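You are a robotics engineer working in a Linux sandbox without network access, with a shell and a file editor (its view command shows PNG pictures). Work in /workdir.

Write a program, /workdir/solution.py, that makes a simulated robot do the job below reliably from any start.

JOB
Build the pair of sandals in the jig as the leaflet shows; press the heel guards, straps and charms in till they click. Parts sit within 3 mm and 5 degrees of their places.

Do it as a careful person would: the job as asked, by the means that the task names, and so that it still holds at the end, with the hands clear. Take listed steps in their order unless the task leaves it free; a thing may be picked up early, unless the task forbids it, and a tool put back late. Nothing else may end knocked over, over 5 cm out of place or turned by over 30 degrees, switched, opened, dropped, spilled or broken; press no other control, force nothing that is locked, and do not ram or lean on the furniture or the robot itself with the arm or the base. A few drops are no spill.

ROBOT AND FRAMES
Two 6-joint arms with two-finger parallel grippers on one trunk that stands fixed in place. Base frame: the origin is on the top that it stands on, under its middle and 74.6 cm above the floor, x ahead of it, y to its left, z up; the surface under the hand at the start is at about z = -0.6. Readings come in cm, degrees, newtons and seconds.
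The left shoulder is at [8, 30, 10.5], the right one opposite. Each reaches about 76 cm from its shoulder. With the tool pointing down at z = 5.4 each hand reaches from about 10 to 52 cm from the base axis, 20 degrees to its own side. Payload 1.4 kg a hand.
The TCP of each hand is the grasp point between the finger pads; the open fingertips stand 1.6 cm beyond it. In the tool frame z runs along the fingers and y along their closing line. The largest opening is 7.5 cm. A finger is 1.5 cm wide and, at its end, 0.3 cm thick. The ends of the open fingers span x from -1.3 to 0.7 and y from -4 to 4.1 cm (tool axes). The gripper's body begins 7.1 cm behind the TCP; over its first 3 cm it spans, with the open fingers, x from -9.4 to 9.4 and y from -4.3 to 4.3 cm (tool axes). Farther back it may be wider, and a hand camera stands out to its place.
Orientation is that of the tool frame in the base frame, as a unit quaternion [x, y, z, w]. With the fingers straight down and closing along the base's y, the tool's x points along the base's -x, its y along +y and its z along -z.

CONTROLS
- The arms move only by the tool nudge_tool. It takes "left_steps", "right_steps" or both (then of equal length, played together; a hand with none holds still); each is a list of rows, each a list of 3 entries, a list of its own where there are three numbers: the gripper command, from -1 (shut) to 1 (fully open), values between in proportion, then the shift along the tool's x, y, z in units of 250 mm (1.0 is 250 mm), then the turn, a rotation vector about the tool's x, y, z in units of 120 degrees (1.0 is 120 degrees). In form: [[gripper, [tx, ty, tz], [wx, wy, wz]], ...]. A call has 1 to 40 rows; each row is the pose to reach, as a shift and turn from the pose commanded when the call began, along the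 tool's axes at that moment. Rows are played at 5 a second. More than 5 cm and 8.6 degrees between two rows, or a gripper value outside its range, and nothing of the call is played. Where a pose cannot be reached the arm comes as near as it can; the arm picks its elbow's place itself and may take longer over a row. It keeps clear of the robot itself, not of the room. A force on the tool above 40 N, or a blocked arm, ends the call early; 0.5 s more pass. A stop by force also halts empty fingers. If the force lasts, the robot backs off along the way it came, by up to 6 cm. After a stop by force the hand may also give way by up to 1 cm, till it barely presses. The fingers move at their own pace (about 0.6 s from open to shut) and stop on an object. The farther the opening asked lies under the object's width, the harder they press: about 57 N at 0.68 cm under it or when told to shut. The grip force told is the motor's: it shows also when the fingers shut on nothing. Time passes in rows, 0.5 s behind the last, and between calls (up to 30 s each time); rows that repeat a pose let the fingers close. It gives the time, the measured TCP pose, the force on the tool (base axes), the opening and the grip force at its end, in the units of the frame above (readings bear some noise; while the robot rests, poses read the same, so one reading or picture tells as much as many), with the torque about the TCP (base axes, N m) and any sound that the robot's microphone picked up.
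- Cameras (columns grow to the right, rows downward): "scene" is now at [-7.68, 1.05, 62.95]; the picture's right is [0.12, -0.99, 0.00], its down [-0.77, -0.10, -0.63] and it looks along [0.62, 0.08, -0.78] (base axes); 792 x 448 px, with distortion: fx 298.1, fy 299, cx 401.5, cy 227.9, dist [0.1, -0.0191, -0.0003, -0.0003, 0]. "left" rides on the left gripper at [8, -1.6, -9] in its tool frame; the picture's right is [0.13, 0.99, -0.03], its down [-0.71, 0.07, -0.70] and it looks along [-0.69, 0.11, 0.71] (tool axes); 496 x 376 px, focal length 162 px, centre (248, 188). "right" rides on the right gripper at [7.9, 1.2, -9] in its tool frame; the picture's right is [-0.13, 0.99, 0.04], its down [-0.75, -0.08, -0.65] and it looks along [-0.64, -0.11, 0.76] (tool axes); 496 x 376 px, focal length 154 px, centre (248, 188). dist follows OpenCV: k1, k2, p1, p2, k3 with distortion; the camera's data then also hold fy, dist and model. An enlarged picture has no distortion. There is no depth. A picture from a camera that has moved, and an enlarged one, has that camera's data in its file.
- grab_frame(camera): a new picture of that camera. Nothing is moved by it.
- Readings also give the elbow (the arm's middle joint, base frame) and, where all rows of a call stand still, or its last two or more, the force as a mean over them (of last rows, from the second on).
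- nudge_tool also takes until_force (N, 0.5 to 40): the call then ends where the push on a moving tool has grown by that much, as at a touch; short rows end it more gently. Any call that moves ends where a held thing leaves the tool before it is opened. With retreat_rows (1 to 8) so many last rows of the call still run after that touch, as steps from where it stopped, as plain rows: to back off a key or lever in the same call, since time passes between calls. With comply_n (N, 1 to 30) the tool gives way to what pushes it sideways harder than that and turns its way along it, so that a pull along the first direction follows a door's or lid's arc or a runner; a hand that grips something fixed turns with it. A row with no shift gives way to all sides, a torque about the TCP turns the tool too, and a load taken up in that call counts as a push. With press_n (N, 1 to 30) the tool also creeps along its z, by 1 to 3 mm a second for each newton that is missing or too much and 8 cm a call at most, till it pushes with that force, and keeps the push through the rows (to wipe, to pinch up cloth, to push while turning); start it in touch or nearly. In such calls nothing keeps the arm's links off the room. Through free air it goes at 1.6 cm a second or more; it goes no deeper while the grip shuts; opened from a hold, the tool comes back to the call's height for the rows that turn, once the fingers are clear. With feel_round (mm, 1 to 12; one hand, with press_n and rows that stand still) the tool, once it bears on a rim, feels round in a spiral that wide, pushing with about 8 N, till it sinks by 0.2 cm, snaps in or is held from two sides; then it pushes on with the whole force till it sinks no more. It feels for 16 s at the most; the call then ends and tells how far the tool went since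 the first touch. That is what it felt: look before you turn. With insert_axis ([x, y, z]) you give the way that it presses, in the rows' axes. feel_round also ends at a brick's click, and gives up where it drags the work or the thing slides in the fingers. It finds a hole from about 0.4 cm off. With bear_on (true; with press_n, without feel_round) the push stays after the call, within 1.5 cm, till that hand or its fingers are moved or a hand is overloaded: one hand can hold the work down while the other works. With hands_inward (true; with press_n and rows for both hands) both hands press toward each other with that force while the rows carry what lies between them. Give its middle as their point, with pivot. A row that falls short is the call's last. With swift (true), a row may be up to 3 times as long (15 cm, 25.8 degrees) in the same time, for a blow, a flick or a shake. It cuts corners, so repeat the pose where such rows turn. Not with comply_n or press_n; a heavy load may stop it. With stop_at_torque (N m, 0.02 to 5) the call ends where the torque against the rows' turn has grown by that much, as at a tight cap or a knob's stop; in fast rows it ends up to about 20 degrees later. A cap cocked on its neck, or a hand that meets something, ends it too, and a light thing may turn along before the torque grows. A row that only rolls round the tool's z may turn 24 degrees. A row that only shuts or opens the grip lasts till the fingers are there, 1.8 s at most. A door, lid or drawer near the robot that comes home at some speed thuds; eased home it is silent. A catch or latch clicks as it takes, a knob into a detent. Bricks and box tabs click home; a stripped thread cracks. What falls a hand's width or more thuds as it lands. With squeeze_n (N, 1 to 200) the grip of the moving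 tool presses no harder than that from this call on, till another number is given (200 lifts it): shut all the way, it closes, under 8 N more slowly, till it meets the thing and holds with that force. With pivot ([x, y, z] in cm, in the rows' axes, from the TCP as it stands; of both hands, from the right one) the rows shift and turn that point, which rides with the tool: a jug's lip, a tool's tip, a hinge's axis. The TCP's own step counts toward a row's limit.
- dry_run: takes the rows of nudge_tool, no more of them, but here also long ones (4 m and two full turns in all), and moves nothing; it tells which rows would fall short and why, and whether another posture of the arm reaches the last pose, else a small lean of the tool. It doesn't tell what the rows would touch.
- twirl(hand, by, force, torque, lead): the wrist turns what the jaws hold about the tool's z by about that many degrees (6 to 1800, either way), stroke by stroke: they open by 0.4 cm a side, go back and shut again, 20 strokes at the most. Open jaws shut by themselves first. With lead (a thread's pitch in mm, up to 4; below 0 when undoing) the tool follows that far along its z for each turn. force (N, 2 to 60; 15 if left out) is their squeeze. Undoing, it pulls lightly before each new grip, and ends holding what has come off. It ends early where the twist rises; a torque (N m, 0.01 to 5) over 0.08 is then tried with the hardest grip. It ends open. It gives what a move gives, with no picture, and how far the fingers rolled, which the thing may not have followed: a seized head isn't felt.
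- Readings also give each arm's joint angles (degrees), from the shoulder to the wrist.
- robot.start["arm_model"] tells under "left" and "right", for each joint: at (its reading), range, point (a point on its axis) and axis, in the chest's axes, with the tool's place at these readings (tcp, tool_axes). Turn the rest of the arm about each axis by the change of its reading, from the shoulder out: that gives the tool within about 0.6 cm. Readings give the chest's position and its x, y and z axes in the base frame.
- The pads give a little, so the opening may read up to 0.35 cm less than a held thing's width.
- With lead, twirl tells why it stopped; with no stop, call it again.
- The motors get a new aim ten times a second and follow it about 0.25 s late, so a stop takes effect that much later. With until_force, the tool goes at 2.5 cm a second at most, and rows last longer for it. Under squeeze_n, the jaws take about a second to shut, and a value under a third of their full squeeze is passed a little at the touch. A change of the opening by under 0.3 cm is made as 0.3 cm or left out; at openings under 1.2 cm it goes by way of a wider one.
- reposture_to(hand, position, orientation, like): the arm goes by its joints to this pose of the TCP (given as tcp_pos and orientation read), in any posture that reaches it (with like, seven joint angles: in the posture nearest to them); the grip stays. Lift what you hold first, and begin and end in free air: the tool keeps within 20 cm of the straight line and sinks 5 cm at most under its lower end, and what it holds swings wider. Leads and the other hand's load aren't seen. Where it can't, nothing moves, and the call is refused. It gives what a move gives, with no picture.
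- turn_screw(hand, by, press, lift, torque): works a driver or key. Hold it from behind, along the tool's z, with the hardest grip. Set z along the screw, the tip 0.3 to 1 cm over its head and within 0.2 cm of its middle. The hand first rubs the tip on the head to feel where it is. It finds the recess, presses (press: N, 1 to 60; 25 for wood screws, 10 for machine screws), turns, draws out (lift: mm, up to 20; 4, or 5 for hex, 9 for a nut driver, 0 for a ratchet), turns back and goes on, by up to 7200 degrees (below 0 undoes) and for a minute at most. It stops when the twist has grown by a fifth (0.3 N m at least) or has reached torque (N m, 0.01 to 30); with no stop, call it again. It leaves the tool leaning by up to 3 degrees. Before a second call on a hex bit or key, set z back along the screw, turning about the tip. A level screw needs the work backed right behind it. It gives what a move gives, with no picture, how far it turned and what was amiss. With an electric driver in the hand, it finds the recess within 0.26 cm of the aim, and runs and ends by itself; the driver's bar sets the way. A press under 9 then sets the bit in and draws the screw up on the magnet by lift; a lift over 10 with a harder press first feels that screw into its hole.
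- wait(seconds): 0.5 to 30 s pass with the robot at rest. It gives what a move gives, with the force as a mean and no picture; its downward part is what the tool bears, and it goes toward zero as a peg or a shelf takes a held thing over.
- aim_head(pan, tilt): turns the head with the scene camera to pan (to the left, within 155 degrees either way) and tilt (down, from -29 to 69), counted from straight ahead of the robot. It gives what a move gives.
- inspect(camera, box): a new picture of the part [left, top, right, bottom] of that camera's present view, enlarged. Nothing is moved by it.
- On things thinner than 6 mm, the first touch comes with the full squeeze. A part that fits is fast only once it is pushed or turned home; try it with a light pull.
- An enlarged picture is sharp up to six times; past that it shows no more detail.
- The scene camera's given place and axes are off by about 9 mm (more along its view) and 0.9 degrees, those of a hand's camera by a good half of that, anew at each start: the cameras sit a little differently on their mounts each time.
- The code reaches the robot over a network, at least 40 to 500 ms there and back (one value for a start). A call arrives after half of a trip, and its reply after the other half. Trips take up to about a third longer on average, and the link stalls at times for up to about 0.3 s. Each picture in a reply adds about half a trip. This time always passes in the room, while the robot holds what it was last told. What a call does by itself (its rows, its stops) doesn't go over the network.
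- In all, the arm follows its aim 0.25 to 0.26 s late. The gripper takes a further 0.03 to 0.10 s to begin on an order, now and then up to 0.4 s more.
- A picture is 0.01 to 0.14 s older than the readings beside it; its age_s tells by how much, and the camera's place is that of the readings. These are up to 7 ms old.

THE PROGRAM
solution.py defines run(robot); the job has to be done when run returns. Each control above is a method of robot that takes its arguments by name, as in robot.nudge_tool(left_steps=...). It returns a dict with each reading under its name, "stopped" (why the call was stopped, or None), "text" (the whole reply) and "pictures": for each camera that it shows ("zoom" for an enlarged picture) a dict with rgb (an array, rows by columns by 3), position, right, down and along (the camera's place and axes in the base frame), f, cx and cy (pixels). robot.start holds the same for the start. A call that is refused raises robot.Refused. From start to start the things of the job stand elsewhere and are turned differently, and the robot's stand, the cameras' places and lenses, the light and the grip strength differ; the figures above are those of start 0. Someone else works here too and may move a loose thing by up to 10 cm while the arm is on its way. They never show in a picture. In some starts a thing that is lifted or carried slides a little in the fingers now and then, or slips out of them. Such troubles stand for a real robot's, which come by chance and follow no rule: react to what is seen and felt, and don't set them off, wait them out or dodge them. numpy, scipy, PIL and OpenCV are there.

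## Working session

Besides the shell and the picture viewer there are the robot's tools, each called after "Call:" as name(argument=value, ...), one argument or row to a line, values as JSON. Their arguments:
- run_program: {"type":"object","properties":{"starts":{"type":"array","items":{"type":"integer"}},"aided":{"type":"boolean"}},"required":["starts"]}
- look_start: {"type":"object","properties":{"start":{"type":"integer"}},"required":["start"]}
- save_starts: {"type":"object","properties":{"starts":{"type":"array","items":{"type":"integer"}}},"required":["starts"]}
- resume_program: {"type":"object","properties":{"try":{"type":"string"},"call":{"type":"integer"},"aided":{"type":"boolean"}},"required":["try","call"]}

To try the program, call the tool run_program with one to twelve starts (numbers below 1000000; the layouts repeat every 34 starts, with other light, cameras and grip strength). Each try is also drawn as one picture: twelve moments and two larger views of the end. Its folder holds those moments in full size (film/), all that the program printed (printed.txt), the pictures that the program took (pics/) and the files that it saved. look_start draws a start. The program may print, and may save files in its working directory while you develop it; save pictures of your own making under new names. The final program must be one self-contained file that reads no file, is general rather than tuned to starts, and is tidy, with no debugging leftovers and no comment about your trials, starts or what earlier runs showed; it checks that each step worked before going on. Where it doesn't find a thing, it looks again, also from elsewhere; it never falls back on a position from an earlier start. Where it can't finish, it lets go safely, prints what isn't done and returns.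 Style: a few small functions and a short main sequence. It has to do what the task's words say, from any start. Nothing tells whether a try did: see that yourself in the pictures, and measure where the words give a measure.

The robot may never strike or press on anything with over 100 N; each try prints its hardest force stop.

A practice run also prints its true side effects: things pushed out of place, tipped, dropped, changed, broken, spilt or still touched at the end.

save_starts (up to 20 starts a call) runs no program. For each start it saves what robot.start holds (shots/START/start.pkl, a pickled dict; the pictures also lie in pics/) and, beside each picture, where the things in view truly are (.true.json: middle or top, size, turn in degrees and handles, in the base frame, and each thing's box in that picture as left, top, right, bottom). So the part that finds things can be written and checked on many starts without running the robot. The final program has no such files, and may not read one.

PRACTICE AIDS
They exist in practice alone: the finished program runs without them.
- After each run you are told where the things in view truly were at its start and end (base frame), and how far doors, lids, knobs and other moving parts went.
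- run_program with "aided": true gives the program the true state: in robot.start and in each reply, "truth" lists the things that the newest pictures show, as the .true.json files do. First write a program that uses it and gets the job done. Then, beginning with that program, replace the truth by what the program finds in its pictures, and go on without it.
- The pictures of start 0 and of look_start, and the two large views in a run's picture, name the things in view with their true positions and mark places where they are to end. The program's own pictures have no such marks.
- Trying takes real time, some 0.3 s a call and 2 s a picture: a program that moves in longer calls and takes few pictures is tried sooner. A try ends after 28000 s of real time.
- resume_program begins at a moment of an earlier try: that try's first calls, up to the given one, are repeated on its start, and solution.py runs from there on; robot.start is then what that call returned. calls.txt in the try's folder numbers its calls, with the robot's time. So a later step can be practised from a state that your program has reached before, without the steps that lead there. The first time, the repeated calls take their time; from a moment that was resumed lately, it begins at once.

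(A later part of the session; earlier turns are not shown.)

View /workdir/v/a.png

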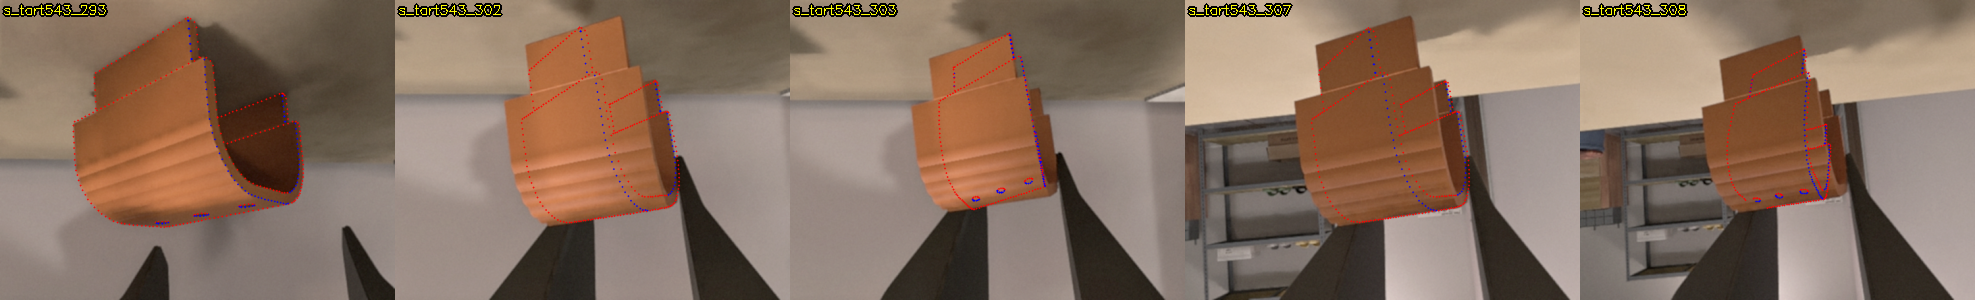

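```bash
cd /workdir; cat src/8_*.py
```

```text
# ------------------------------------------------------------------ choosing grasps

# By kind: squeeze (N), force that presses it home (N), height of the approach, how far short of its seat it is let go
Handling = namedtuple('Handling', 'squeeze force rise short')
HANDLING = {'sole': Handling(14, 6, 2.4, 0), 'cushion': Handling(9, 6, 1.8, .5), 'footbed': Handling(10, 6, 1.8, .27),
            'guard': Handling(6, 34, 3.4, .5), 'strap': Handling(6, 34, 2.4, .4), 'charm': Handling(200, 34, 2.2, 0)}
# Where on the pads a part may sit: x in the tool's frame, distance from the tip, cost
PADS = [(.07, .75, 0), (.07, .42, .2), (.07, .28, .5), (.4, .23, 1), (-.3, .23, 1)]
DEEP_PADS = [(.07, 1.5, 0), (.07, 1.1, .7)]  # a heel guard turns out of a shallow pinch
END_PINCHES = {'footbed': [((0, 5.3, .7), 0, 4.9, 2), ((0, -3.5, .7), 0, 4.55, 2)],
               'strap': [*(((x, 0, 3.3), 90, 5.6, abs(x)) for x in (-2.3, -1.3, 1.3, 2.3)),
                         *(((0, y, 2.6), 0, 5.84, 4) for y in (-1.7, 1.7))]}
Grasps = namedtuple('Grasps', 'pose width opening cost')
Place = namedtuple('Place', 'host T cost short is_seat', defaults=(0, 0, False))
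Move = namedtuple('Move', 'cost arm grasp width opening place')


def opposite_sides(outline, z, step, most_skew=.4):
    """Pinches across an outline, whose two points of contact face each other well enough."""
    for angle in np.arange(0, 180, step):
        R = turn('z', angle)[:2, :2]
        along, aside = (outline @ R).T
        a, b = aside[along > along.max() - .03], aside[along < along.min() + .03]
        skew = max(a.min() - b.max(), b.min() - a.max(), 0) / np.ptp(along)
        if skew < most_skew:
            centre = R @ ((along.max() + along.min()) / 2, (a.mean() + b.mean()) / 2)
            pointed = max(np.ptp(a), np.ptp(b)) < .25 * np.ptp(along)
            yield (*centre, z), angle, np.ptp(along), 8 * skew + .7 * pointed + np.ptp(along) / 2


def pinches(part):
    """Where the fingers may close on a part: the point between them, their direction about z, the width and a cost."""
    top, outline = part.mesh.hull[:, 2].max(), part.mesh.hull[:, :2]
    if part.kind == 'charm':
        heights = (.47, .6 if tilt(part.T) < 135 else .27)
        return [(*pinch, cost + extra) for z, extra in zip(heights, (0, .7))
                for *pinch, cost in opposite_sides(outline, z, 9)]
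    if part.kind == 'cushion':
        return list(opposite_sides(outline, top - .1, 15))
    if part.kind == 'footbed':
        return [((0, y, top - .15), 0, 4.9, abs(y - .5) / 3) for y in (-1, .5, 2, 3.5)]
    if part.kind == 'sole':
        sides = [[np.interp(y, *side[np.argsort(side[:, 1])].T[::-1])
                  for side in (outline[outline[:, 0] < 0], outline[outline[:, 0] > 0])]
                 for y in (-1, -2.5, -4)]
        return [(((a + b) / 2, y, -.4), 0, b - a, -y / 4) for y, (a, b) in zip((-1, -2.5, -4), sides)]
    if part.kind == 'guard':
        return [((0, -.44, top / 2 + z), 0, 4.89, abs(z) / 2) for z in (-1.3, -.6, 0, .6, 1.3)]
    return [((0, .3, 2.3), 0, 5.84, 4), ((0, 0, top - 1), 90, 5.6, 0)]


def make_grasps(points, pitches, pads, margins=(.55, .3)):
    """Poses of the tool in a part's frame."""
    rows = [(pose(point) @ turn('z', angle + flip) @ turn('y', 180 + pitches) @ pose((-x, 0, depth - TIP)),
             width, min(WIDEST, width + 2 * margin), cost + pad_cost + 4 * (margins[0] - margin))
            for (point, angle, width, cost), flip, (x, depth, pad_cost),
            margin in itertools.product(points, (-90, 90), pads, margins)]
    poses, *others = zip(*rows)
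    return Grasps(np.concatenate(poses), *(np.repeat(column, len(pitches)) for column in others))


def deepened(grasps, corners):
    """The grasps, pushed on till each fingertip has passed the corner that it will close on."""
    _, across, along = np.moveaxis(move(inv(grasps.pose), corners), -1, 0)
    contacts = [np.where(side > side.max(1, keepdims=True) - .03, along, np.inf).min(1) for side in (across, -across)]
    return grasps._replace(pose=grasps.pose @ pose(np.outer((np.max(contacts, 0) + .22 - TIP).clip(0), (0, 0, 1))))


def endways(grasps):
    """The grasps, turned so that they close along the part's z."""
    return grasps._replace(pose=turn('y', 90) @ grasps.pose)


def rolled(grasps, roll):
    """The grasps, with the hand tipped toward one finger."""
    return grasps._replace(pose=grasps.pose @ lift(TIP - .5) @ turn('x', roll) @ lift(.5 - TIP))


def grasps_of(part, more_pinches=(), roll=0):
    most = 42 if len(part.rests) == 1 else 180
    pitches = np.arange(-most, min(most + 1, 180), 5. if part.kind == 'guard' else 6.)
    sets = [make_grasps([*pinches(part), *more_pinches], pitches,
                        {'charm': PADS[1:], 'guard': DEEP_PADS}.get(part.kind, PADS))]
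    if part.kind == 'charm':
        sets.append(endways(make_grasps([(((PEG - HEAD) / 2, 0, 0), 0, HEAD + PEG, 4)], pitches, PADS[:3])))
    if part.kind == 'guard':
        rims = [((-GUARD_HEIGHT / 2, y, x), 0, GUARD_HEIGHT, 3) for x, y in arc(2.35, 205, 335, 3)]
        sets.append(endways(make_grasps(rims, pitches, PADS[:1])))
    grasps = rolled(Grasps(*map(np.concatenate, zip(*sets))), roll)
    if part.kind == 'charm':
        return deepened(grasps, part.mesh.hull)
    return grasps._replace(width=grasps.width * np.cos(np.radians(roll)))


def peg_grasps(roll):
    """Holds on a charm's peg that keep clear of its head."""
    points = [((0, 0, .1 - PEG), angle, PEG_WIDTH, 0) for angle in range(0, 180, 10)]
    grasps = rolled(make_grasps(points, np.arange(60., 301, 6), PADS[1:]), roll)
    return selected(grasps, move(grasps.pose, SHUT_TIPS)[..., 2].max(1) < 0)


def makeshift_grasps(part):
    """Sets of holds that will do to fetch a part: near its ends, askew, by a peg, or with the hand tipped."""
    ends = END_PINCHES.get(part.kind, [])
    for slant in (0, 9, 17, 24, 31):
        askew = [(point, angle + side * slant, width / np.cos(np.radians(slant)), cost + 2)
                 for point, angle, width, cost in pinches(part) + ends
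                 for side in (-1, 1) if slant and part.mesh.size > 5]
        yield grasps_of(part, ends + askew)
        for side in (-1, 1) if slant and len(part.rests) > 1 else ():
            yield grasps_of(part, ends, side * slant)
        if part.kind == 'charm':
            yield from map(peg_grasps, {-slant, slant})


def selected(grasps, which):
    return Grasps(*(column[which] for column in grasps))


def workable(arm, places, grasps, costs, room, rise, enough=np.inf, one_per=None):
    """Adds to the costs, by place and grasp, what it takes to get the hand there; infinite where that cannot be done.

    The cheapest pairs are tried first, till there are enough, or if asked till there is one per 'place' or 'grasp'.
    """
    downward, sideways = (places[:, 2, :3] @ grasps.pose[:, :3, axis].T for axis in (2, 1))
    pairs = np.argwhere(np.isfinite(costs) & (downward < -.5) & ((abs(sideways) < .45) | (grasps.opening == 0)))
    i, k = pairs[RANDOM.permutation(len(pairs))[:20000]].T
    T, totals = places[i] @ grasps.pose[k], np.full(costs.shape, np.inf)
    q = arm.joints(np.array([T, lift(rise) @ T]))
    slack = arm.leeway(q).min(0)
    cost = costs[i, k] + 4 * (1 + downward[i, k]) + 4 * abs(sideways[i, k]) + (10 - slack).clip(0) / 5
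    order, key = np.flatnonzero(slack > 3), {'place': i, 'grasp': k, None: np.arange(len(i))}[one_per]
    order = order[room.headroom(room.wide, move(T[order], BODY_CORNERS)) > -.1]
    order = order[np.argsort(cost[order])]
    while len(order) and enough > 0:
        n = order[:200]
        fingers = move(T[n], finger_points(grasps.opening[k[n]]))
        free = np.minimum(room.headroom(room.fine, fingers), room.headroom(room.wide, move(T[n], BODY)) - .2)
        cost[n] += 4 * (.3 - free).clip(0) + (.3 - room.headroom(room.wide, fingers)).clip(0, .5)
        cost[n] += 10 * (room.headroom(room.wide, fingers[:, FINGER_ROOTS]) < 0) + 3 * room.crowding(move(T[n], BODY))
        n = n[free > .04]
        from_itself = self_gap(arm, q[:, n], grasps.opening[k[n]]).min(0)
        cost[n] += 10 * (1.2 - from_itself).clip(0)
        n = n[arm_is_clear(arm, q[:, n], room).all(0) & (from_itself > arm.least_gap)]
        totals[i[n], k[n]] = cost[n]
        order, enough = order[200:][~np.isin(key[order[200:]], key[n])], enough - len(n)
    return totals


def leaning(T, axis, lean):
    """The pose, tipped about one of its own axes."""
    return T @ pose(R=spin(np.multiply.outer(lean, axis)))


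def tipped_back(part, seat, ahead, height, lean):
    """A heel guard's pose over its slot, leaning back on its foot."""
    foot = pose(move(seat, part.mesh.middle) + (0, -1, -GUARD_HEIGHT / 2))
    return pose((0, ahead, part.entry + height)) @ foot @ turn('x', lean) @ inv(foot) @ seat


def present_hold(arm):
    return Grasps(arm.grasp[None], np.array([arm.span]), np.array([arm.width + .4]), np.zeros(1))


def ways_to_take(arm, part, room, grasps=None):
    if arm.load:
        return present_hold(arm)
    T, grasps = part.T, grasps or grasps_of(part)
    costs = grasps.cost + norm(T[:3, 3] - arm.base[:3, 3]) / 30
    alike = [norm(angles(inv(hold) @ grasps.pose), axis=1) < 10
             for side, hold in part.failed_holds[-8:] if side == arm.side]
    costs += .5 * len(alike) + np.array([0, 3, np.inf])[np.minimum(sum(alike), 2)]
    costs = workable(arm, T[None], grasps, costs[None], room, HANDLING[part.kind].rise)[0]
    grasps = selected(grasps._replace(cost=costs), np.isfinite(costs))
    eyes = (lift(HANDLING[part.kind].rise) @ T @ grasps.pose @ arm.mount)[:, :3, 3]
    return grasps._replace(cost=grasps.cost + 3 * room.cover(eyes, part.middle))


def handling_costs(arm, part, places, grasps, room, **limits):
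    """By place and grasp: the cost of holding the part there."""
    _, poses, costs, short, is_seat = map(np.array, zip(*places))
    # Squeezed across, a strap misses its slots
    too_narrow = np.outer(is_seat, abs(grasps.pose[:, 0, 1]) > .7) & (part.kind == 'strap')
    costs = np.where(too_narrow, np.inf, costs[:, None] + grasps.cost)
    if part.kind == 'charm' and is_seat.all():  # it turns in a skewed pinch, and only an upright hand can press it home
        square = [width for _, _, width, _ in opposite_sides(part.mesh.hull[:, :2], 0, 9, .05)]
        costs += np.where(np.isin(grasps.width, square), 3 * (grasps.pose[:, 2, 2] > -.94), np.inf)
    if part.kind == 'guard' and is_seat.all():
        for lean in (7, 14):
            costs += 4 * np.isinf(workable(arm, tipped_back(part, poses, -.3, .3, lean), grasps, costs, room, .3))
    return workable(arm, pose(np.outer(short, (0, 0, 1))) @ poses, grasps, costs, room,
                    HANDLING[part.kind].rise, **limits)


def moves(arms, part, places, room, holds=None):
    """For the places that the part can be taken to: the best move to each, the cheapest first."""
    found = []
    for arm in arms:
        grasps = ways_to_take(arm, part, room, holds)
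        if len(grasps.pose) and places:
            costs = handling_costs(arm, part, places, grasps, room, enough=400)
            found += [Move(row[k], arm, grasps.pose[k], grasps.width[k], grasps.opening[k], place)
                      for place, row, k in zip(places, costs, costs.argmin(1)) if np.isfinite(row[k])]
    return sorted(found, key=lambda option: option.cost)


def seat_places(part):
    seats = part.seats[(tilt(part.seats) < 90) | (part.kind == 'guard' and not part.turned_over)]
    return [Place(part.host, T, 0, HANDLING[part.kind].short, True) for T in seats]


def awkwardness(part, poses):
    """How far these poses are turned from the part's seat."""
    between = inv(part.seat @ part.symmetry[:1 if part.turned_over else None])[:, None] @ poses
    turned = np.degrees(np.arccos(((np.trace(between[..., :3, :3], axis1=-2, axis2=-1) - 1) / 2).clip(-1, 1)))
    return (tilt(between) / 15 + turned / 90).min(0)


def table_places(part, arms, room):
    """Free places on the table, in front of the robot, where the part may be laid down."""
    spots = Chart(TABLE[0] + 10, (TABLE[1, 0] - 10, 6), 4).points().reshape(-1, 3) + (*RANDOM.uniform(-3, 1, 2), 0)
    clearance = Room.chart.lookup(ndimage.distance_transform_edt(room.fine == 0), spots) * Room.chart.step
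    reach = np.array([abs(norm((spots - arm.base[:3, 3])[:, :2], axis=1) - 32) for arm in arms])
    costs = reach.min(0) / 8 + norm(spots, axis=1) / 25 + (11 - clearance).clip(0) / 3
    good = np.flatnonzero((clearance > 3) & (move(inv(arms[0].stand), spots)[:, 0] > 14))
    for_each_and_all = (costs + np.vstack([reach, reach.max(0)]) / 5)[:, good] + RANDOM.uniform(0, 1.5, len(good))
    chosen = np.unique(good[np.argsort(for_each_and_all)[:, :4]])
    rests = [alike for rest in part.rests
             for alike in sorted(part.symmetry[:, :3, :3] @ rest, key=part.T[2, :3].dot)[:2]]
    turns = orientations(np.unique(np.round(rests, 6), axis=0), folds(1), 30) @ pose(-part.mesh.middle)
    turns[:, 2, 3] -= move(turns, part.mesh.hull)[..., 2].min(1)
    poses = (pose(spots[chosen])[:, None] @ turns).reshape(-1, 4, 4)
    samples = part.mesh.points[::len(part.mesh.points) // 60] - part.mesh.middle
    footprint = part.mesh.middle + np.vstack([samples * .4, samples + .5 * unit(samples)])
    free = Room.chart.lookup(room.wide, move(poses, footprint)).max(1) == 0
    shaky = [max(0, 12 - steadiness(part.mesh, -T[2, :3])) for T in turns]
    costs = np.add.outer(costs[chosen], shaky).ravel() + awkwardness(part, poses) + RANDOM.uniform(2, 3, len(poses))
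    return [Place(None, T, cost) for T, cost in zip(poses[free], costs[free])]


def hole_places(part):
    """A charm can stand in its hole, turned any way, while the hand takes a new hold."""
    poses = part.seats[0] @ turn('z', np.arange(0, 360, 15))
    return [Place(part.host, T, cost + RANDOM.uniform(9, 10), .3) for T, cost in zip(poses, awkwardness(part, poses))]


def slanted(part, place):
    """Ways to let a part go at a slant, from which it sinks onto a place where it lies on its side."""
    along = place.T[:3, 2]
    across = np.cross((0, 0, 1), along)
    for slant in {'charm': [12 * across], 'guard': [42 * across, 90 * along, -90 * along]}.get(part.kind, []):
        T = nudged(place.T @ pose(part.mesh.middle), np.r_[0, 0, 0, slant]) @ pose(-part.mesh.middle)
        if abs(along[2]) < .1:
            yield place._replace(T=lift(-move(T, part.mesh.hull)[:, 2].min()) @ T,
                                 cost=place.cost + 3 + norm(slant) / 10)


def stages(arms, part, room):
    """The part's seat, and then the places from which it takes one, two and three moves to get there."""
    goals = seat_places(part)
    yield goals
    places = table_places(part, arms, room) + (hole_places(part) if part.kind == 'charm' else [])
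    grasps = grasps_of(part)
    fit_now = np.isfinite([workable(arm, part.T[None], grasps, grasps.cost[None], room, 1)[0] for arm in arms]).any(0)
    grasps = selected(grasps, fit_now | (RANDOM.permutation(len(grasps.pose)) < 6000))
    for _ in range(3):
        costs = np.full(len(places), np.inf)
        for arm in arms if goals and places else []:
            onward = handling_costs(arm, part, goals, grasps, room, one_per='grasp').min(0)
            useful = selected(grasps._replace(cost=onward), np.isfinite(onward))
            by_grasp = handling_costs(arm, part, places, useful, room, one_per='place')
            costs = np.minimum(costs, by_grasp.min(1, initial=np.inf))
        goals = [place._replace(cost=cost) for place, cost in zip(places, costs) if np.isfinite(cost)]
        goals += [other for place in goals for other in slanted(part, place)]
        yield goals


def next_move(bench, part):
    """The first of the fewest moves that take the part to its seat, if there are any."""
    room = bench.room(part)
    if any(len(ways_to_take(arm, part, room).pose) for arm in bench.arms):
        for goals in stages(bench.arms, part, room):
            for plan in moves(bench.arms, part, goals, room):
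                return plan


def free_slides(bench, part, room, grazing):
    """Steps by which a part can slide, with costs that are lower the easier it is to get at afterwards."""
    outline, foot = ring(part.outline, 0), move(part.T, part.mesh.hull)[:, 2].min()
    rim = np.linspace(outline, np.roll(outline, 1, 0), 8).reshape(-1, 3) + (0, 0, foot)
    core = rim - (.75 if grazing else .4) * unit(rim - rim.mean(0))
    space = ndimage.distance_transform_edt(room.fine == 0) * Room.chart.step
    on_a_sandal = foot > SOLE_HEIGHT and bench.jig.distance_to([part.middle]) < 0  # which would be dragged along
    ways = ring(circle(1, 72 if grazing else 24), 0)
    for way, length in itertools.product(ways, () if on_a_sandal else (2, 4.5, 8)):
        places = part.middle, part.middle + length * way
        track = core + way * np.linspace(0, length, 14)[:, None, None]
        overlaps = (Room.chart.lookup(room.fine, track) > foot + .1).sum(1)
        to_edge = [np.min([at[:2] - TABLE[0], TABLE[1] - at[:2]]) for at in places]
        reach = [min(abs(norm((at - arm.base[:3, 3])[:2]) - 32) for arm in bench.arms) for at in places]
        comes_free = np.diff(overlaps).max() <= 0 and overlaps[-1] == 0
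        if comes_free and to_edge[1] > min(to_edge[0], 6) and reach[1] < max(reach[0], 24):
            around = min(Room.chart.lookup(space, places[1]), 3.5)
            yield length * way, 2 * max(reach[1], 10) - 2 * around - length / 2 + RANDOM.uniform(0, 3)


def touch_points(part, way, offsets):
    """Where the shut fingertips may start to push a part this way, with costs. A guard rocks if pushed across."""
    corners = move(part.T, part.mesh.hull) - part.middle
    sides = ConvexHull(corners[:, :2]).equations
    *normal, offset = sides[(sides[:, :2] @ way[:2] / sides[:, 2]).argmax()]
    behind = part.middle - way * offset / (way[:2] @ normal) + (0, 0, corners[:, 2].min())
    cost = part.mesh.size * (1 - (way[:2] @ normal) ** 2)
    cost += 16 * (part.kind == 'guard') * np.cross(way, part.T[:3, 2])[2] ** 2
    return [(behind - back * way + aside * np.cross(way, (0, 0, 1)), cost + 2 * abs(back - 1.2) + 8 * abs(aside), back)
            for back in (.7, 1.2, 2, 3) for aside in offsets]


def pushes(arm, part, slides, offsets, room, without):
    """The arm's best way to make each slide: the cost, the arm, the tool's first pose and step, and the part's step."""
    options = [(point, step + (back - .4) * unit(step), cost + extra) for step, cost in slides
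               for point, extra, back in touch_points(part, unit(step), offsets)]
    points, steps, costs = map(np.array, zip(*options))
    outward = np.interp(norm((part.middle - arm.base[:3, 3])[:2]), (8, 20, 40, 60), (-35, 0, 0, 35))
    aside, lean, twist = RANDOM.uniform((-50, outward - 24, -120), (50, outward + 24, 120), (600, 3)).T
    poses = turn('z', aside) @ natural(arm, part.middle, lean, twist) @ pose((-.07, 0, .7 - TIP))
    poses[:, 2, 3] += .35 - move(poses, SHUT_TIPS)[..., 2].min(1)
    grasps = Grasps(poses, *np.zeros((3, len(poses))))
    grasps = selected(grasps, arm.leeway(arm.joints(pose(part.middle) @ poses)) > 0)
    edge_on = 1 - abs(unit(steps) @ unit(grasps.pose[:, :3, 1] * (1, 1, 0)).T)
    overhang = (-unit(steps) @ grasps.pose[:, :3, 2].T).clip(0)  # fingers that lean over a part press it down
    costs = costs[:, None] + 6 * edge_on + 40 / part.mesh.size * overhang ** 2
    totals = workable(arm, pose(points), grasps, costs, room, HANDLING[part.kind].rise, 3000)
    for share in (1, .5):
        totals[np.isinf(workable(arm, pose(points + share * steps), grasps, totals, without, 1))] = np.inf
    for (gain, _), rows in zip(slides, np.split(np.arange(len(points)), len(slides))):
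        if totals[rows].min(initial=np.inf) < np.inf:
            i = rows[totals[rows].min(1).argmin()]
            yield totals[i].min(), arm, pose(points[i]) @ grasps.pose[totals[i].argmin()], steps[i], gain


def best_slide(bench, part):
    """A way to push a part to where it is easier to get at, if possible to where a hand can take it."""
    room, without, moved, grasps = bench.room(), bench.room(part), copy.copy(part), grasps_of(part)

    def cost_with_taking(way):
        moved.T, moved.failed_holds = pose(way[-1]) @ part.T, []
        costs = np.concatenate([np.full(8, 70),
                                *(ways_to_take(arm, moved, without, grasps).cost for arm in bench.arms)])
        return way[0] + np.sort(costs)[:8].mean()
    for grazing in (False, True):  # if need be it grazes a neighbour, and is pushed off its middle
        slides, offsets = list(free_slides(bench, part, without, grazing)), (-.8, -.4, 0, .4, .8) if grazing else [0]
        ways = [way for arm in bench.arms if slides for way in pushes(arm, part, slides, offsets, room, without)]
        if ways:
            return min(sorted(ways, key=lambda way: way[0])[:30], key=cost_with_taking)[1:]
```

```bash
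cd /workdir; for f in runs/0[4-6]*/log.txt; do grep -h "gripped .* strap" $f | sed "s|^|$(basename $(dirname $f)) |"; done | awk '{w=$7; p=$9; k=sprintf("%.2f",p); n[k]++; if (w<p-0.6) {bad[k]++; print $1,$2,$4,w,p}} END {for (k in n) print "plan",k,n[k],bad[k]+0}' | sort | tail -60; grep -h "gripped .* strap" runs/063_start543/log.txt | head -3
```

```text
plan 0.00 364 0
300 690s  gripped orange strap width 3.53 of 6.13 force 4.0 [ 0.04  0.14  0.3   0.3   0.06 -0.01]
```

```bash
cd /workdir; cat src/4_*.py
```

```text
# ------------------------------------------------------------------ the arms

LINKS = [('z', (0, 0, 0)), ('y', (2, 0, 0)), ('y', (0, 0, 26.4)), ('y', (-6, 0, 24.5)), ('x', (0, 0, 7.4)),
         ('z', (0, 0, 0))]
TOOL = pose((4.4, 0, 16.63))
LIMITS = np.array([(-145, 145), (-88, 118), (24, 175), (-88, 88), (-88, 88), (-118, 118)])
FRICTION = np.array([.25, .7, -.55, .55, .55, .4])  # how far each joint trails its command, signed for dithering
STIFFNESS = np.array([2.44, 2.44, 2.44, .305, .305, .305])  # N cm per square degree
WIDEST, TIP = 7.5, 1.6
LEAST_GAP = .2  # how near a hand is planned to come to where the robot would stop it, to keep clear of itself
# A finger's cross-sections: z, back and front x, inner and outer y
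FINGER = np.array([(TIP, -.5, .65, .005, .2), (-1.1, -3, .65, .08, .68), (-3, -5, .65, .2, 1.5),
                   (-5.1, -9.5, .65, .28, 2.55)])


def chain(q):
    """Frames of the six joints and of the tool, in the arm's own frame."""
    frames = [np.eye(4)]
    for j, (axis, offset) in enumerate(LINKS):
        frames.append(frames[-1] @ pose(offset) @ turn(axis, q[..., j]))
    return np.stack(frames[1:] + [frames[-1] @ TOOL], -3)


def forward(q):
    return chain(q)[..., -1, :, :]


def inverse(T):
    """Joint angles for tool poses in the arm's own frame; NaN where out of reach."""
    wrist = (T @ inv(TOOL))[..., :3, 3]
    q1 = np.arctan2(wrist[..., 1], wrist[..., 0])
    R = turn('z', -np.degrees(q1)) @ T
    pitch = (np.arctan2(R[..., 0, 2], R[..., 2, 2]) + np.pi / 4) % (2 * np.pi) - np.pi / 4
    x, z = norm(wrist[..., :2], axis=-1) - 2 - 7.4 * np.sin(pitch), wrist[..., 2] - 7.4 * np.cos(pitch)
    upper, fore = 26.4, np.hypot(6, 24.5)
    cos = (x * x + z * z - upper ** 2 - fore ** 2) / (2 * upper * fore)
    bend = np.arccos(np.where(abs(cos) < 1, cos, np.nan))
    q2 = np.arctan2(x, z) - np.arctan2(fore * np.sin(bend), upper + fore * np.cos(bend))
    q3 = bend + np.arctan2(6, 24.5)
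    q5, q6 = -np.arcsin(np.clip(R[..., 1, 2], -1, 1)), np.arctan2(R[..., 1, 0], R[..., 1, 1])
    return np.degrees(np.stack([q1, q2, q3, pitch - q2 - q3, q5, q6], -1))


def leeway(q):
    """Degrees to the nearest joint limit; those of a nearly straight elbow add little reach and count less."""
    return np.nan_to_num(np.minimum((q - LIMITS[:, 0]) / (1, 1, 3, 1, 1, 1), LIMITS[:, 1] - q).min(-1), nan=-99)


def jacobian(q):
    """How the tool shifts and turns with each joint."""
    places = forward(q + np.r_[np.zeros((1, 6)), .01 * np.eye(6)])
    return gap(places[0], places[1:]).T / .01


def gravity_loads(q):
    """Rough moments of the arm's weight about its joints."""
    frames = chain(q)
    places = frames[..., :6, :3, 3]
    axes = np.stack([frames[..., j, :3, 'xyz'.index(a)] for j, (a, _) in enumerate(LINKS)], -2)
    masses = np.array([0, .6, 1.1, .75, .65, .8])
    centres = np.concatenate([places[..., :5, :], move(frames[..., 5, :, :], [(0, 0, 8.8)])], -2)
    borne = np.triu(np.ones((6, 6))) * masses
    levers = borne @ centres - borne.sum(1, keepdims=True) * places
    return (np.cross(levers, (0, 0, -.1)) * axes).sum(-1)


def finger_rings(width, side):
    return [np.array([(x, side * (y + width / 2), z)
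                      for x, y in ((back, inner), (front, inner), (front, outer), (back, outer))])
            for z, back, front, inner, outer in FINGER]


def finger_triangles(width):
    return np.vstack([loft(*finger_rings(width, side)) for side in (-1, 1)])


def finger_points(width):
    """Points on both fingers, for one opening or many."""
    points = []
    for z in TIP - np.array([0, .25, .5, .8, 1.2, 1.8, 2.7, 3.6, 4.6, 5.7, 6.8]):
        back, front, inner, outer = (np.interp(-z, -FINGER[:, 0], column) for column in FINGER.T[1:])
        points += itertools.product(np.linspace(back, front, 5), (-outer, -inner, inner, outer), [z])
    return points + np.sign(points) * (0, .5, 0) * np.asarray(width)[..., None, None]


SHUT_TIPS, FINGER_ROOTS = finger_points(0)[:20], finger_points(0)[:, 2] < -2.5


class Arm:
    """One arm: what its motors read (`read`), where its joints truly are (`q`), and its moves."""

    # Calibration terms: base pose, camera mount, joint offsets, and the joints' sag and play under load
    USUAL = np.array([[0] * 6, [0] * 6, [0] * 6, [.02, .04, .02, .2, .22, .2], [.14, .33, .15, .1, .11, .14]])
    SPREAD = np.array([[1.5, 1.5, 1.5, 1, 1.5, 2], [.45, .45, .8, .5, .5, .5], [1e-3, 1, 1.5, 2, 2, 2],
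                       [.01, .02, .06, .15, .15, .1], [.05, .12, .05, .08, .05, .05]])

    def __init__(self, robot, side, stand):
        self.robot, self.side, self.stand, self.other = robot, side, stand, None
        self.mounting = pose((6, 30 if side == 'left' else -30, 10.5))
        self.picture = robot.start['pictures'][side]
        self.given_base = stand @ self.mounting
        self.given_mount = inv(self.tool_reading(robot.start)) @ inv(self.mounting) @ camera_pose(self.picture)
        self.sightings, self.touches, self.bias = [], [], np.zeros(6)
        self.opening, self.white = WIDEST, np.full(3, 150.)
        self.load = self.grasp = self.span = self.handled = None
        self.barred, self.least_gap = [], LEAST_GAP
        self.use(self.USUAL)
        self.take_readings(robot.start)
        self.synchronise()
        self.home = self.q

    def use(self, terms):
        self.terms, self.base = terms, nudged(self.given_base, terms[0])
        self.mount = self.given_mount @ nudged(np.eye(4), terms[1])

    def errors(self, read, drive=0.):
        loads = gravity_loads(read) - np.degrees(STIFFNESS) / 100 * drive
        return self.terms[2] + self.terms[3] * loads + self.terms[4] * np.tanh(loads / (.27, .2, .35, .08, .14, .18))

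    def tool_reading(self, reply):
        R = Rotation.from_quat(reply[self.side + '_orientation']).as_matrix()
        return inv(self.mounting) @ pose(reply[self.side + '_tcp_pos'], R)

    def take_readings(self, reply):
        """Blends the joint readings with the tool's finer position reading."""
        a, sign = reply[self.side + '_joint angles'], -1 if self.side == 'left' else 1
        read = np.array([sign * a[0], a[1], a[3], a[4], sign * (a[5] - 90), sign * a[6]])
        slopes, miss = jacobian(read), gap(forward(read), self.tool_reading(reply))
        trust = slopes.T / np.array([.015, .015, .015, .08, .08, .08]) ** 2
        self.read = read + np.linalg.solve(np.eye(6) / .04 ** 2 + trust @ slopes, trust @ miss)
        self.reply, self.width = reply, reply[self.side + '_grip_width']

    def synchronise(self):
        """Commands the present pose outright, so that the next rows start from a known command."""
        self.command = self.read
        for back in (0, .5, 2):
            target = self.read.clip(LIMITS[:, 0] + back, LIMITS[:, 1] - back) - (0, 0, back, 0, 0, 0)
            T = self.mounting @ forward(target)
            try:
                self.take_readings(self.robot.reposture_to(
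                    hand=self.side, position=T[:3, 3].tolist(), like=self.reply[self.side + '_joint angles'],
                    orientation=Rotation.from_matrix(T[:3, :3]).as_quat().tolist()))
            except self.robot.Refused:
                continue
            self.command = target
            return

    @property
    def q(self):
        return self.read + self.errors(self.read, self.command - self.read)

    @property
    def tool(self):
        return self.place(self.q)

    def place(self, q):
        return self.base @ forward(q)

    def joints(self, T):
        return inverse(inv(self.base) @ T)

    def leeway(self, q):
        return leeway(q - self.terms[2])

    def calibrate(self):
        """Fits the arm's errors to all sightings and touches of the jig."""
        read, drive, seen = (np.array(column) for column in zip(*self.sightings))

        def misses(x):
            self.use(x.reshape(5, 6) * self.SPREAD + self.USUAL)
            placed = self.place(read + self.errors(read, drive)) @ self.mount @ seen
            felt = [move(self.place(at + self.errors(at, push)), finger_points(0))[:, 2].min() - JIG_TOP
                    for at, push in self.touches]
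            return np.r_[(gap(np.eye(4), placed) / [.05, .05, .05, .12, .12, .12]).ravel(), np.array(felt) / .015, x]
        best = least_squares(misses, ((self.terms - self.USUAL) / self.SPREAD).ravel(), loss='soft_l1',
                             f_scale=2.5, max_nfev=20)
        misses(best.x)
        return best.fun[:6 * len(read)].reshape(-1, 6)  # DEV

    def rows(self, commands):
        steps = inv(forward(self.command)) @ forward(commands)
        return {self.side + '_steps': [[self.opening / 3.75 - 1, (s[:3, 3] / 25).tolist(), (w / 120).tolist()]
                                       for s, w in zip(steps, angles(steps))]}

    def play(self, commands, **options):
        for first in range(0, len(commands), 24):
            part = np.array(commands[first:first + 24])
            try:
                self.take_readings(self.robot.nudge_tool(**self.rows(part), **options))
            except self.robot.Refused as refusal:
                self.synchronise()
                raise Trouble(refusal)
            self.command = part[-1]
            for sound in re.findall('snap|click|pop', self.reply['text']) if self.handled else []:
                self.handled.clicked = sound != 'pop'
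            if self.reply['stopped'] or 'short' in self.reply['text']:
                why = self.reply['stopped'] or 'the arm fell short'
                log('STOP', self.reply['stopped'], self.reply['text'][:0], self.read, part[-1])  # DEV
                if not self.reply['stopped']:
                    self.barred.append(self.command + self.errors(self.command))
                for arm in self, self.other:  # a stop resets the commands of both
                    arm.take_readings(self.reply)
                    arm.synchronise()
                if 'squeeze_n' not in options:
                    raise Trouble(why)

    def commands(self, path):
        return path - self.errors(path - self.terms[2]) + self.bias

    def shake(self, path, strengths, extra=0., **options):
        """Follows the tool poses while all joints shake, by so many times their friction, and then stands still."""
        q = self.joints(path)
        if self.leeway(q).min() < 0:
            raise Trouble('the %s arm cannot reach there' % self.side)
        commands = self.commands(q) + extra
        shakes = np.outer(strengths * (-1) ** np.arange(len(path)), FRICTION)
        self.play(np.vstack([commands + shakes, commands[-1:]]), **options)

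    def glide(self, goal, settle=0, stride=.8, extra=0.):
        """Moves the tool straight to the goal; a fading shake of `settle` rows more takes out the joints' friction."""
        start = self.tool
        step = gap(start, goal)
        count = int(max(norm(step[:3]), norm(step[3:]) / 3) / stride) + 2
        shares = np.r_[np.linspace(0, 1, count + 1)[1:], np.ones(settle)]
        path = np.array([nudged(start, share * step) for share in shares])
        self.shake(path, np.r_[np.full(count, 2.5), np.linspace(2.8, 1, settle)], extra)

    def settle(self, goal, tolerance, points=((0, 0, TIP),)):
        """Glides to the goal till these points of the tool miss it by less than the tolerance. Returns the miss."""
        for tried in range(4):
            if tried == 2 and (abs(self.joints(goal) - self.q) > .4 + abs(FRICTION)).any():
                self.synchronise()
            self.glide(goal, 10)
            self.bias = (self.bias + .25 * (self.joints(goal) - self.q).clip(-.4, .4)).clip(-.35, .35)
            miss = norm((move(self.tool, points) - move(goal, points)) * (1, 1, .6), axis=1).max()
            log('  settle', miss, gap(goal, self.tool))  # DEV
            if miss < tolerance:
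                break
        return miss

    def rise(self, height):
        """Goes straight up, as far as the arm can."""
        goals = pose(np.outer(np.linspace(height, .2, 8), (0, 0, 1))) @ self.tool
        self.glide(goals[np.argmax(self.leeway(self.joints(goals)) > 1)], 1, .5)

    def give(self, T, point):
        """How far the joints give for each newton with which a point that rides with the tool presses down."""
        force, lever = -self.base[2, :3], self.base[:3, :3].T @ (point - T[:3, 3])
        return jacobian(self.joints(T)).T @ np.r_[force, np.radians(np.cross(lever, force))] / STIFFNESS

    def stir(self, T, point, reach, twist, force=3):
        """Presses lightly with the point while the tool circles round the pose and turns to and fro."""
        phase = np.linspace(0, 1, 22)
        size, way = abs(np.sin(np.pi * phase)) ** .5, np.exp(4j * np.pi * phase)
        steps = np.c_[reach * way.real, reach * way.imag, np.zeros((22, 3)), twist * np.sin(6 * np.pi * phase)]
        path = np.array([nudged(T, step) for step in steps * size[:, None]])
        self.shake(path, np.full(22, 2.8), force * self.give(T, point))

    def push(self, T, point, forces):
        """Presses straight down with the point, with these forces one after the other."""
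        self.shake(np.array([T] * len(forces)), np.full(len(forces), 2.), np.outer(forces, self.give(T, point)))

    def touch_down(self, T, level):
        """Lowers the fingers from the pose till they touch a surface near this level. Returns the surface's height."""
        T = lift(level - .2 - move(T, finger_points(self.width))[:, 2].min()) @ T
        self.glide(T, 2, .4)
        self.push(T, move(T, (0, 0, TIP)), np.array([1, 2, 3, 3, 3, 3]))
        return move(self.tool, finger_points(self.width))[:, 2].min()

    def grip(self, opening, squeeze=200):
        self.opening = np.clip(opening, 0, WIDEST)
        self.play([self.command] * 3, squeeze_n=squeeze)

    def pinch(self, squeeze):
        """Shuts the fingers with this force, till a soft thing gives way no more."""
        for _ in range(4):
            before = self.width
            self.grip(0, squeeze)
            if squeeze > 8 or before - self.width < .06:
                break

    def view(self, point, size):
        """An enlarged picture of the ball of this size around the point."""
        camera = self.tool @ self.mount
        reply = self.robot.inspect(camera=self.side, box=zoom_box(View(self.picture, camera), point, size, 31))
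        LAST[:] = reply, self  # DEV
        return View(reply['pictures']['zoom'], camera, self.white)
```

```bash
cd /workdir; for f in runs/0[4-6]*/log.txt; do grep -h "gripped .* strap" $f | sed "s|^|$(basename $(dirname $f)) |"; done | awk '{w=$8; p=$10; k=sprintf("%.2f",p); n[k]++; if (w<p-0.6 && k!="5.84") {bad[k]++; print $1,$2,$5,w,p}} END {for (k in n) print "plan",k,n[k],bad[k]+0}' | sort | tail -40; echo; for f in runs/0[4-6]*/log.txt; do grep -h "gripped .* strap" $f | sed "s|^|$(basename $(dirname $f)) |"; done | awk '$10>5.85 || ($10>5.61 && $10<5.83) {print $1,$2,$5,$8,$10}'; echo;  for f in runs/0[4-6]*/log.txt; do grep -h "gripped .* strap" $f ; done | awk '$9==5.84 {printf "%s ", $7}'
```

```text
062_start505 848 orange 3.15 5.6
062_start505 870 orange 3.03 5.6
062_start505 910 teal 3.22 5.6
062_start506 1035 teal 2.88 5.6
062_start506 990 orange 3.08 5.6
063_start512 827 orange 3.12 5.6
063_start512 867 teal 3.12 5.6
063_start512 893 teal 3.14 5.6
063_start515 1059 orange 2.98 5.6
063_start515 1100 teal 3.18 5.6
063_start516 766 orange 3.17 5.6
063_start516 803 teal 3.12 5.6
063_start516 822 teal 3.14 5.6
063_start519 731 orange 3.1 5.6
063_start519 750 orange 3.36 5.6
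063_start519 789 teal 3.39 5.6
063_start519 855 teal 3.42 5.6
063_start521 867 orange 3.19 5.6
063_start521 906 teal 3.06 5.6
063_start528 903 orange 3.09 5.6
063_start528 943 teal 3.28 5.6
063_start530 589 orange 3.87 5.6
063_start530 629 teal 3.26 5.6
063_start531 617 orange 3.1 5.6
063_start531 659 teal 3.05 5.6
063_start531 678 teal 3.05 5.6
063_start535 240 orange 3.27 5.6
063_start535 727 orange 3.16 5.6
063_start535 765 teal 3.32 5.6
063_start540 1025 orange 3.17 5.6
063_start540 1065 teal 3.07 5.6
063_start540 390 orange 3.34 5.6
063_start542 186 orange 3.18 5.6
063_start542 835 orange 2.94 5.6
063_start542 876 teal 3.04 5.6
063_start543 300 orange 3.53 6.13
plan 5.60 317 300
plan 5.67 1 1
plan 5.84 43 0
plan 6.13 3 3

057_start305 295 orange 3.23 6.13
058_start339 313 orange 0.0 6.13
058_start339 334 orange 3.38 5.67
063_start543 300 orange 3.53 6.13

5.7 5.66 5.7 3.36 3.55 3.32 3.5 3.3 3.42 3.28 3.39 3.5 3.6 3.35 3.34 3.33 3.33 3.23 3.56 3.78 3.36 3.53 3.58 3.4 3.57 3.53 3.3 3.56 3.32 3.42 3.3 3.36 3.47 3.21 3.3 3.32 3.36 3.28 3.3 3.28 3.29 3.26 3.29 
```

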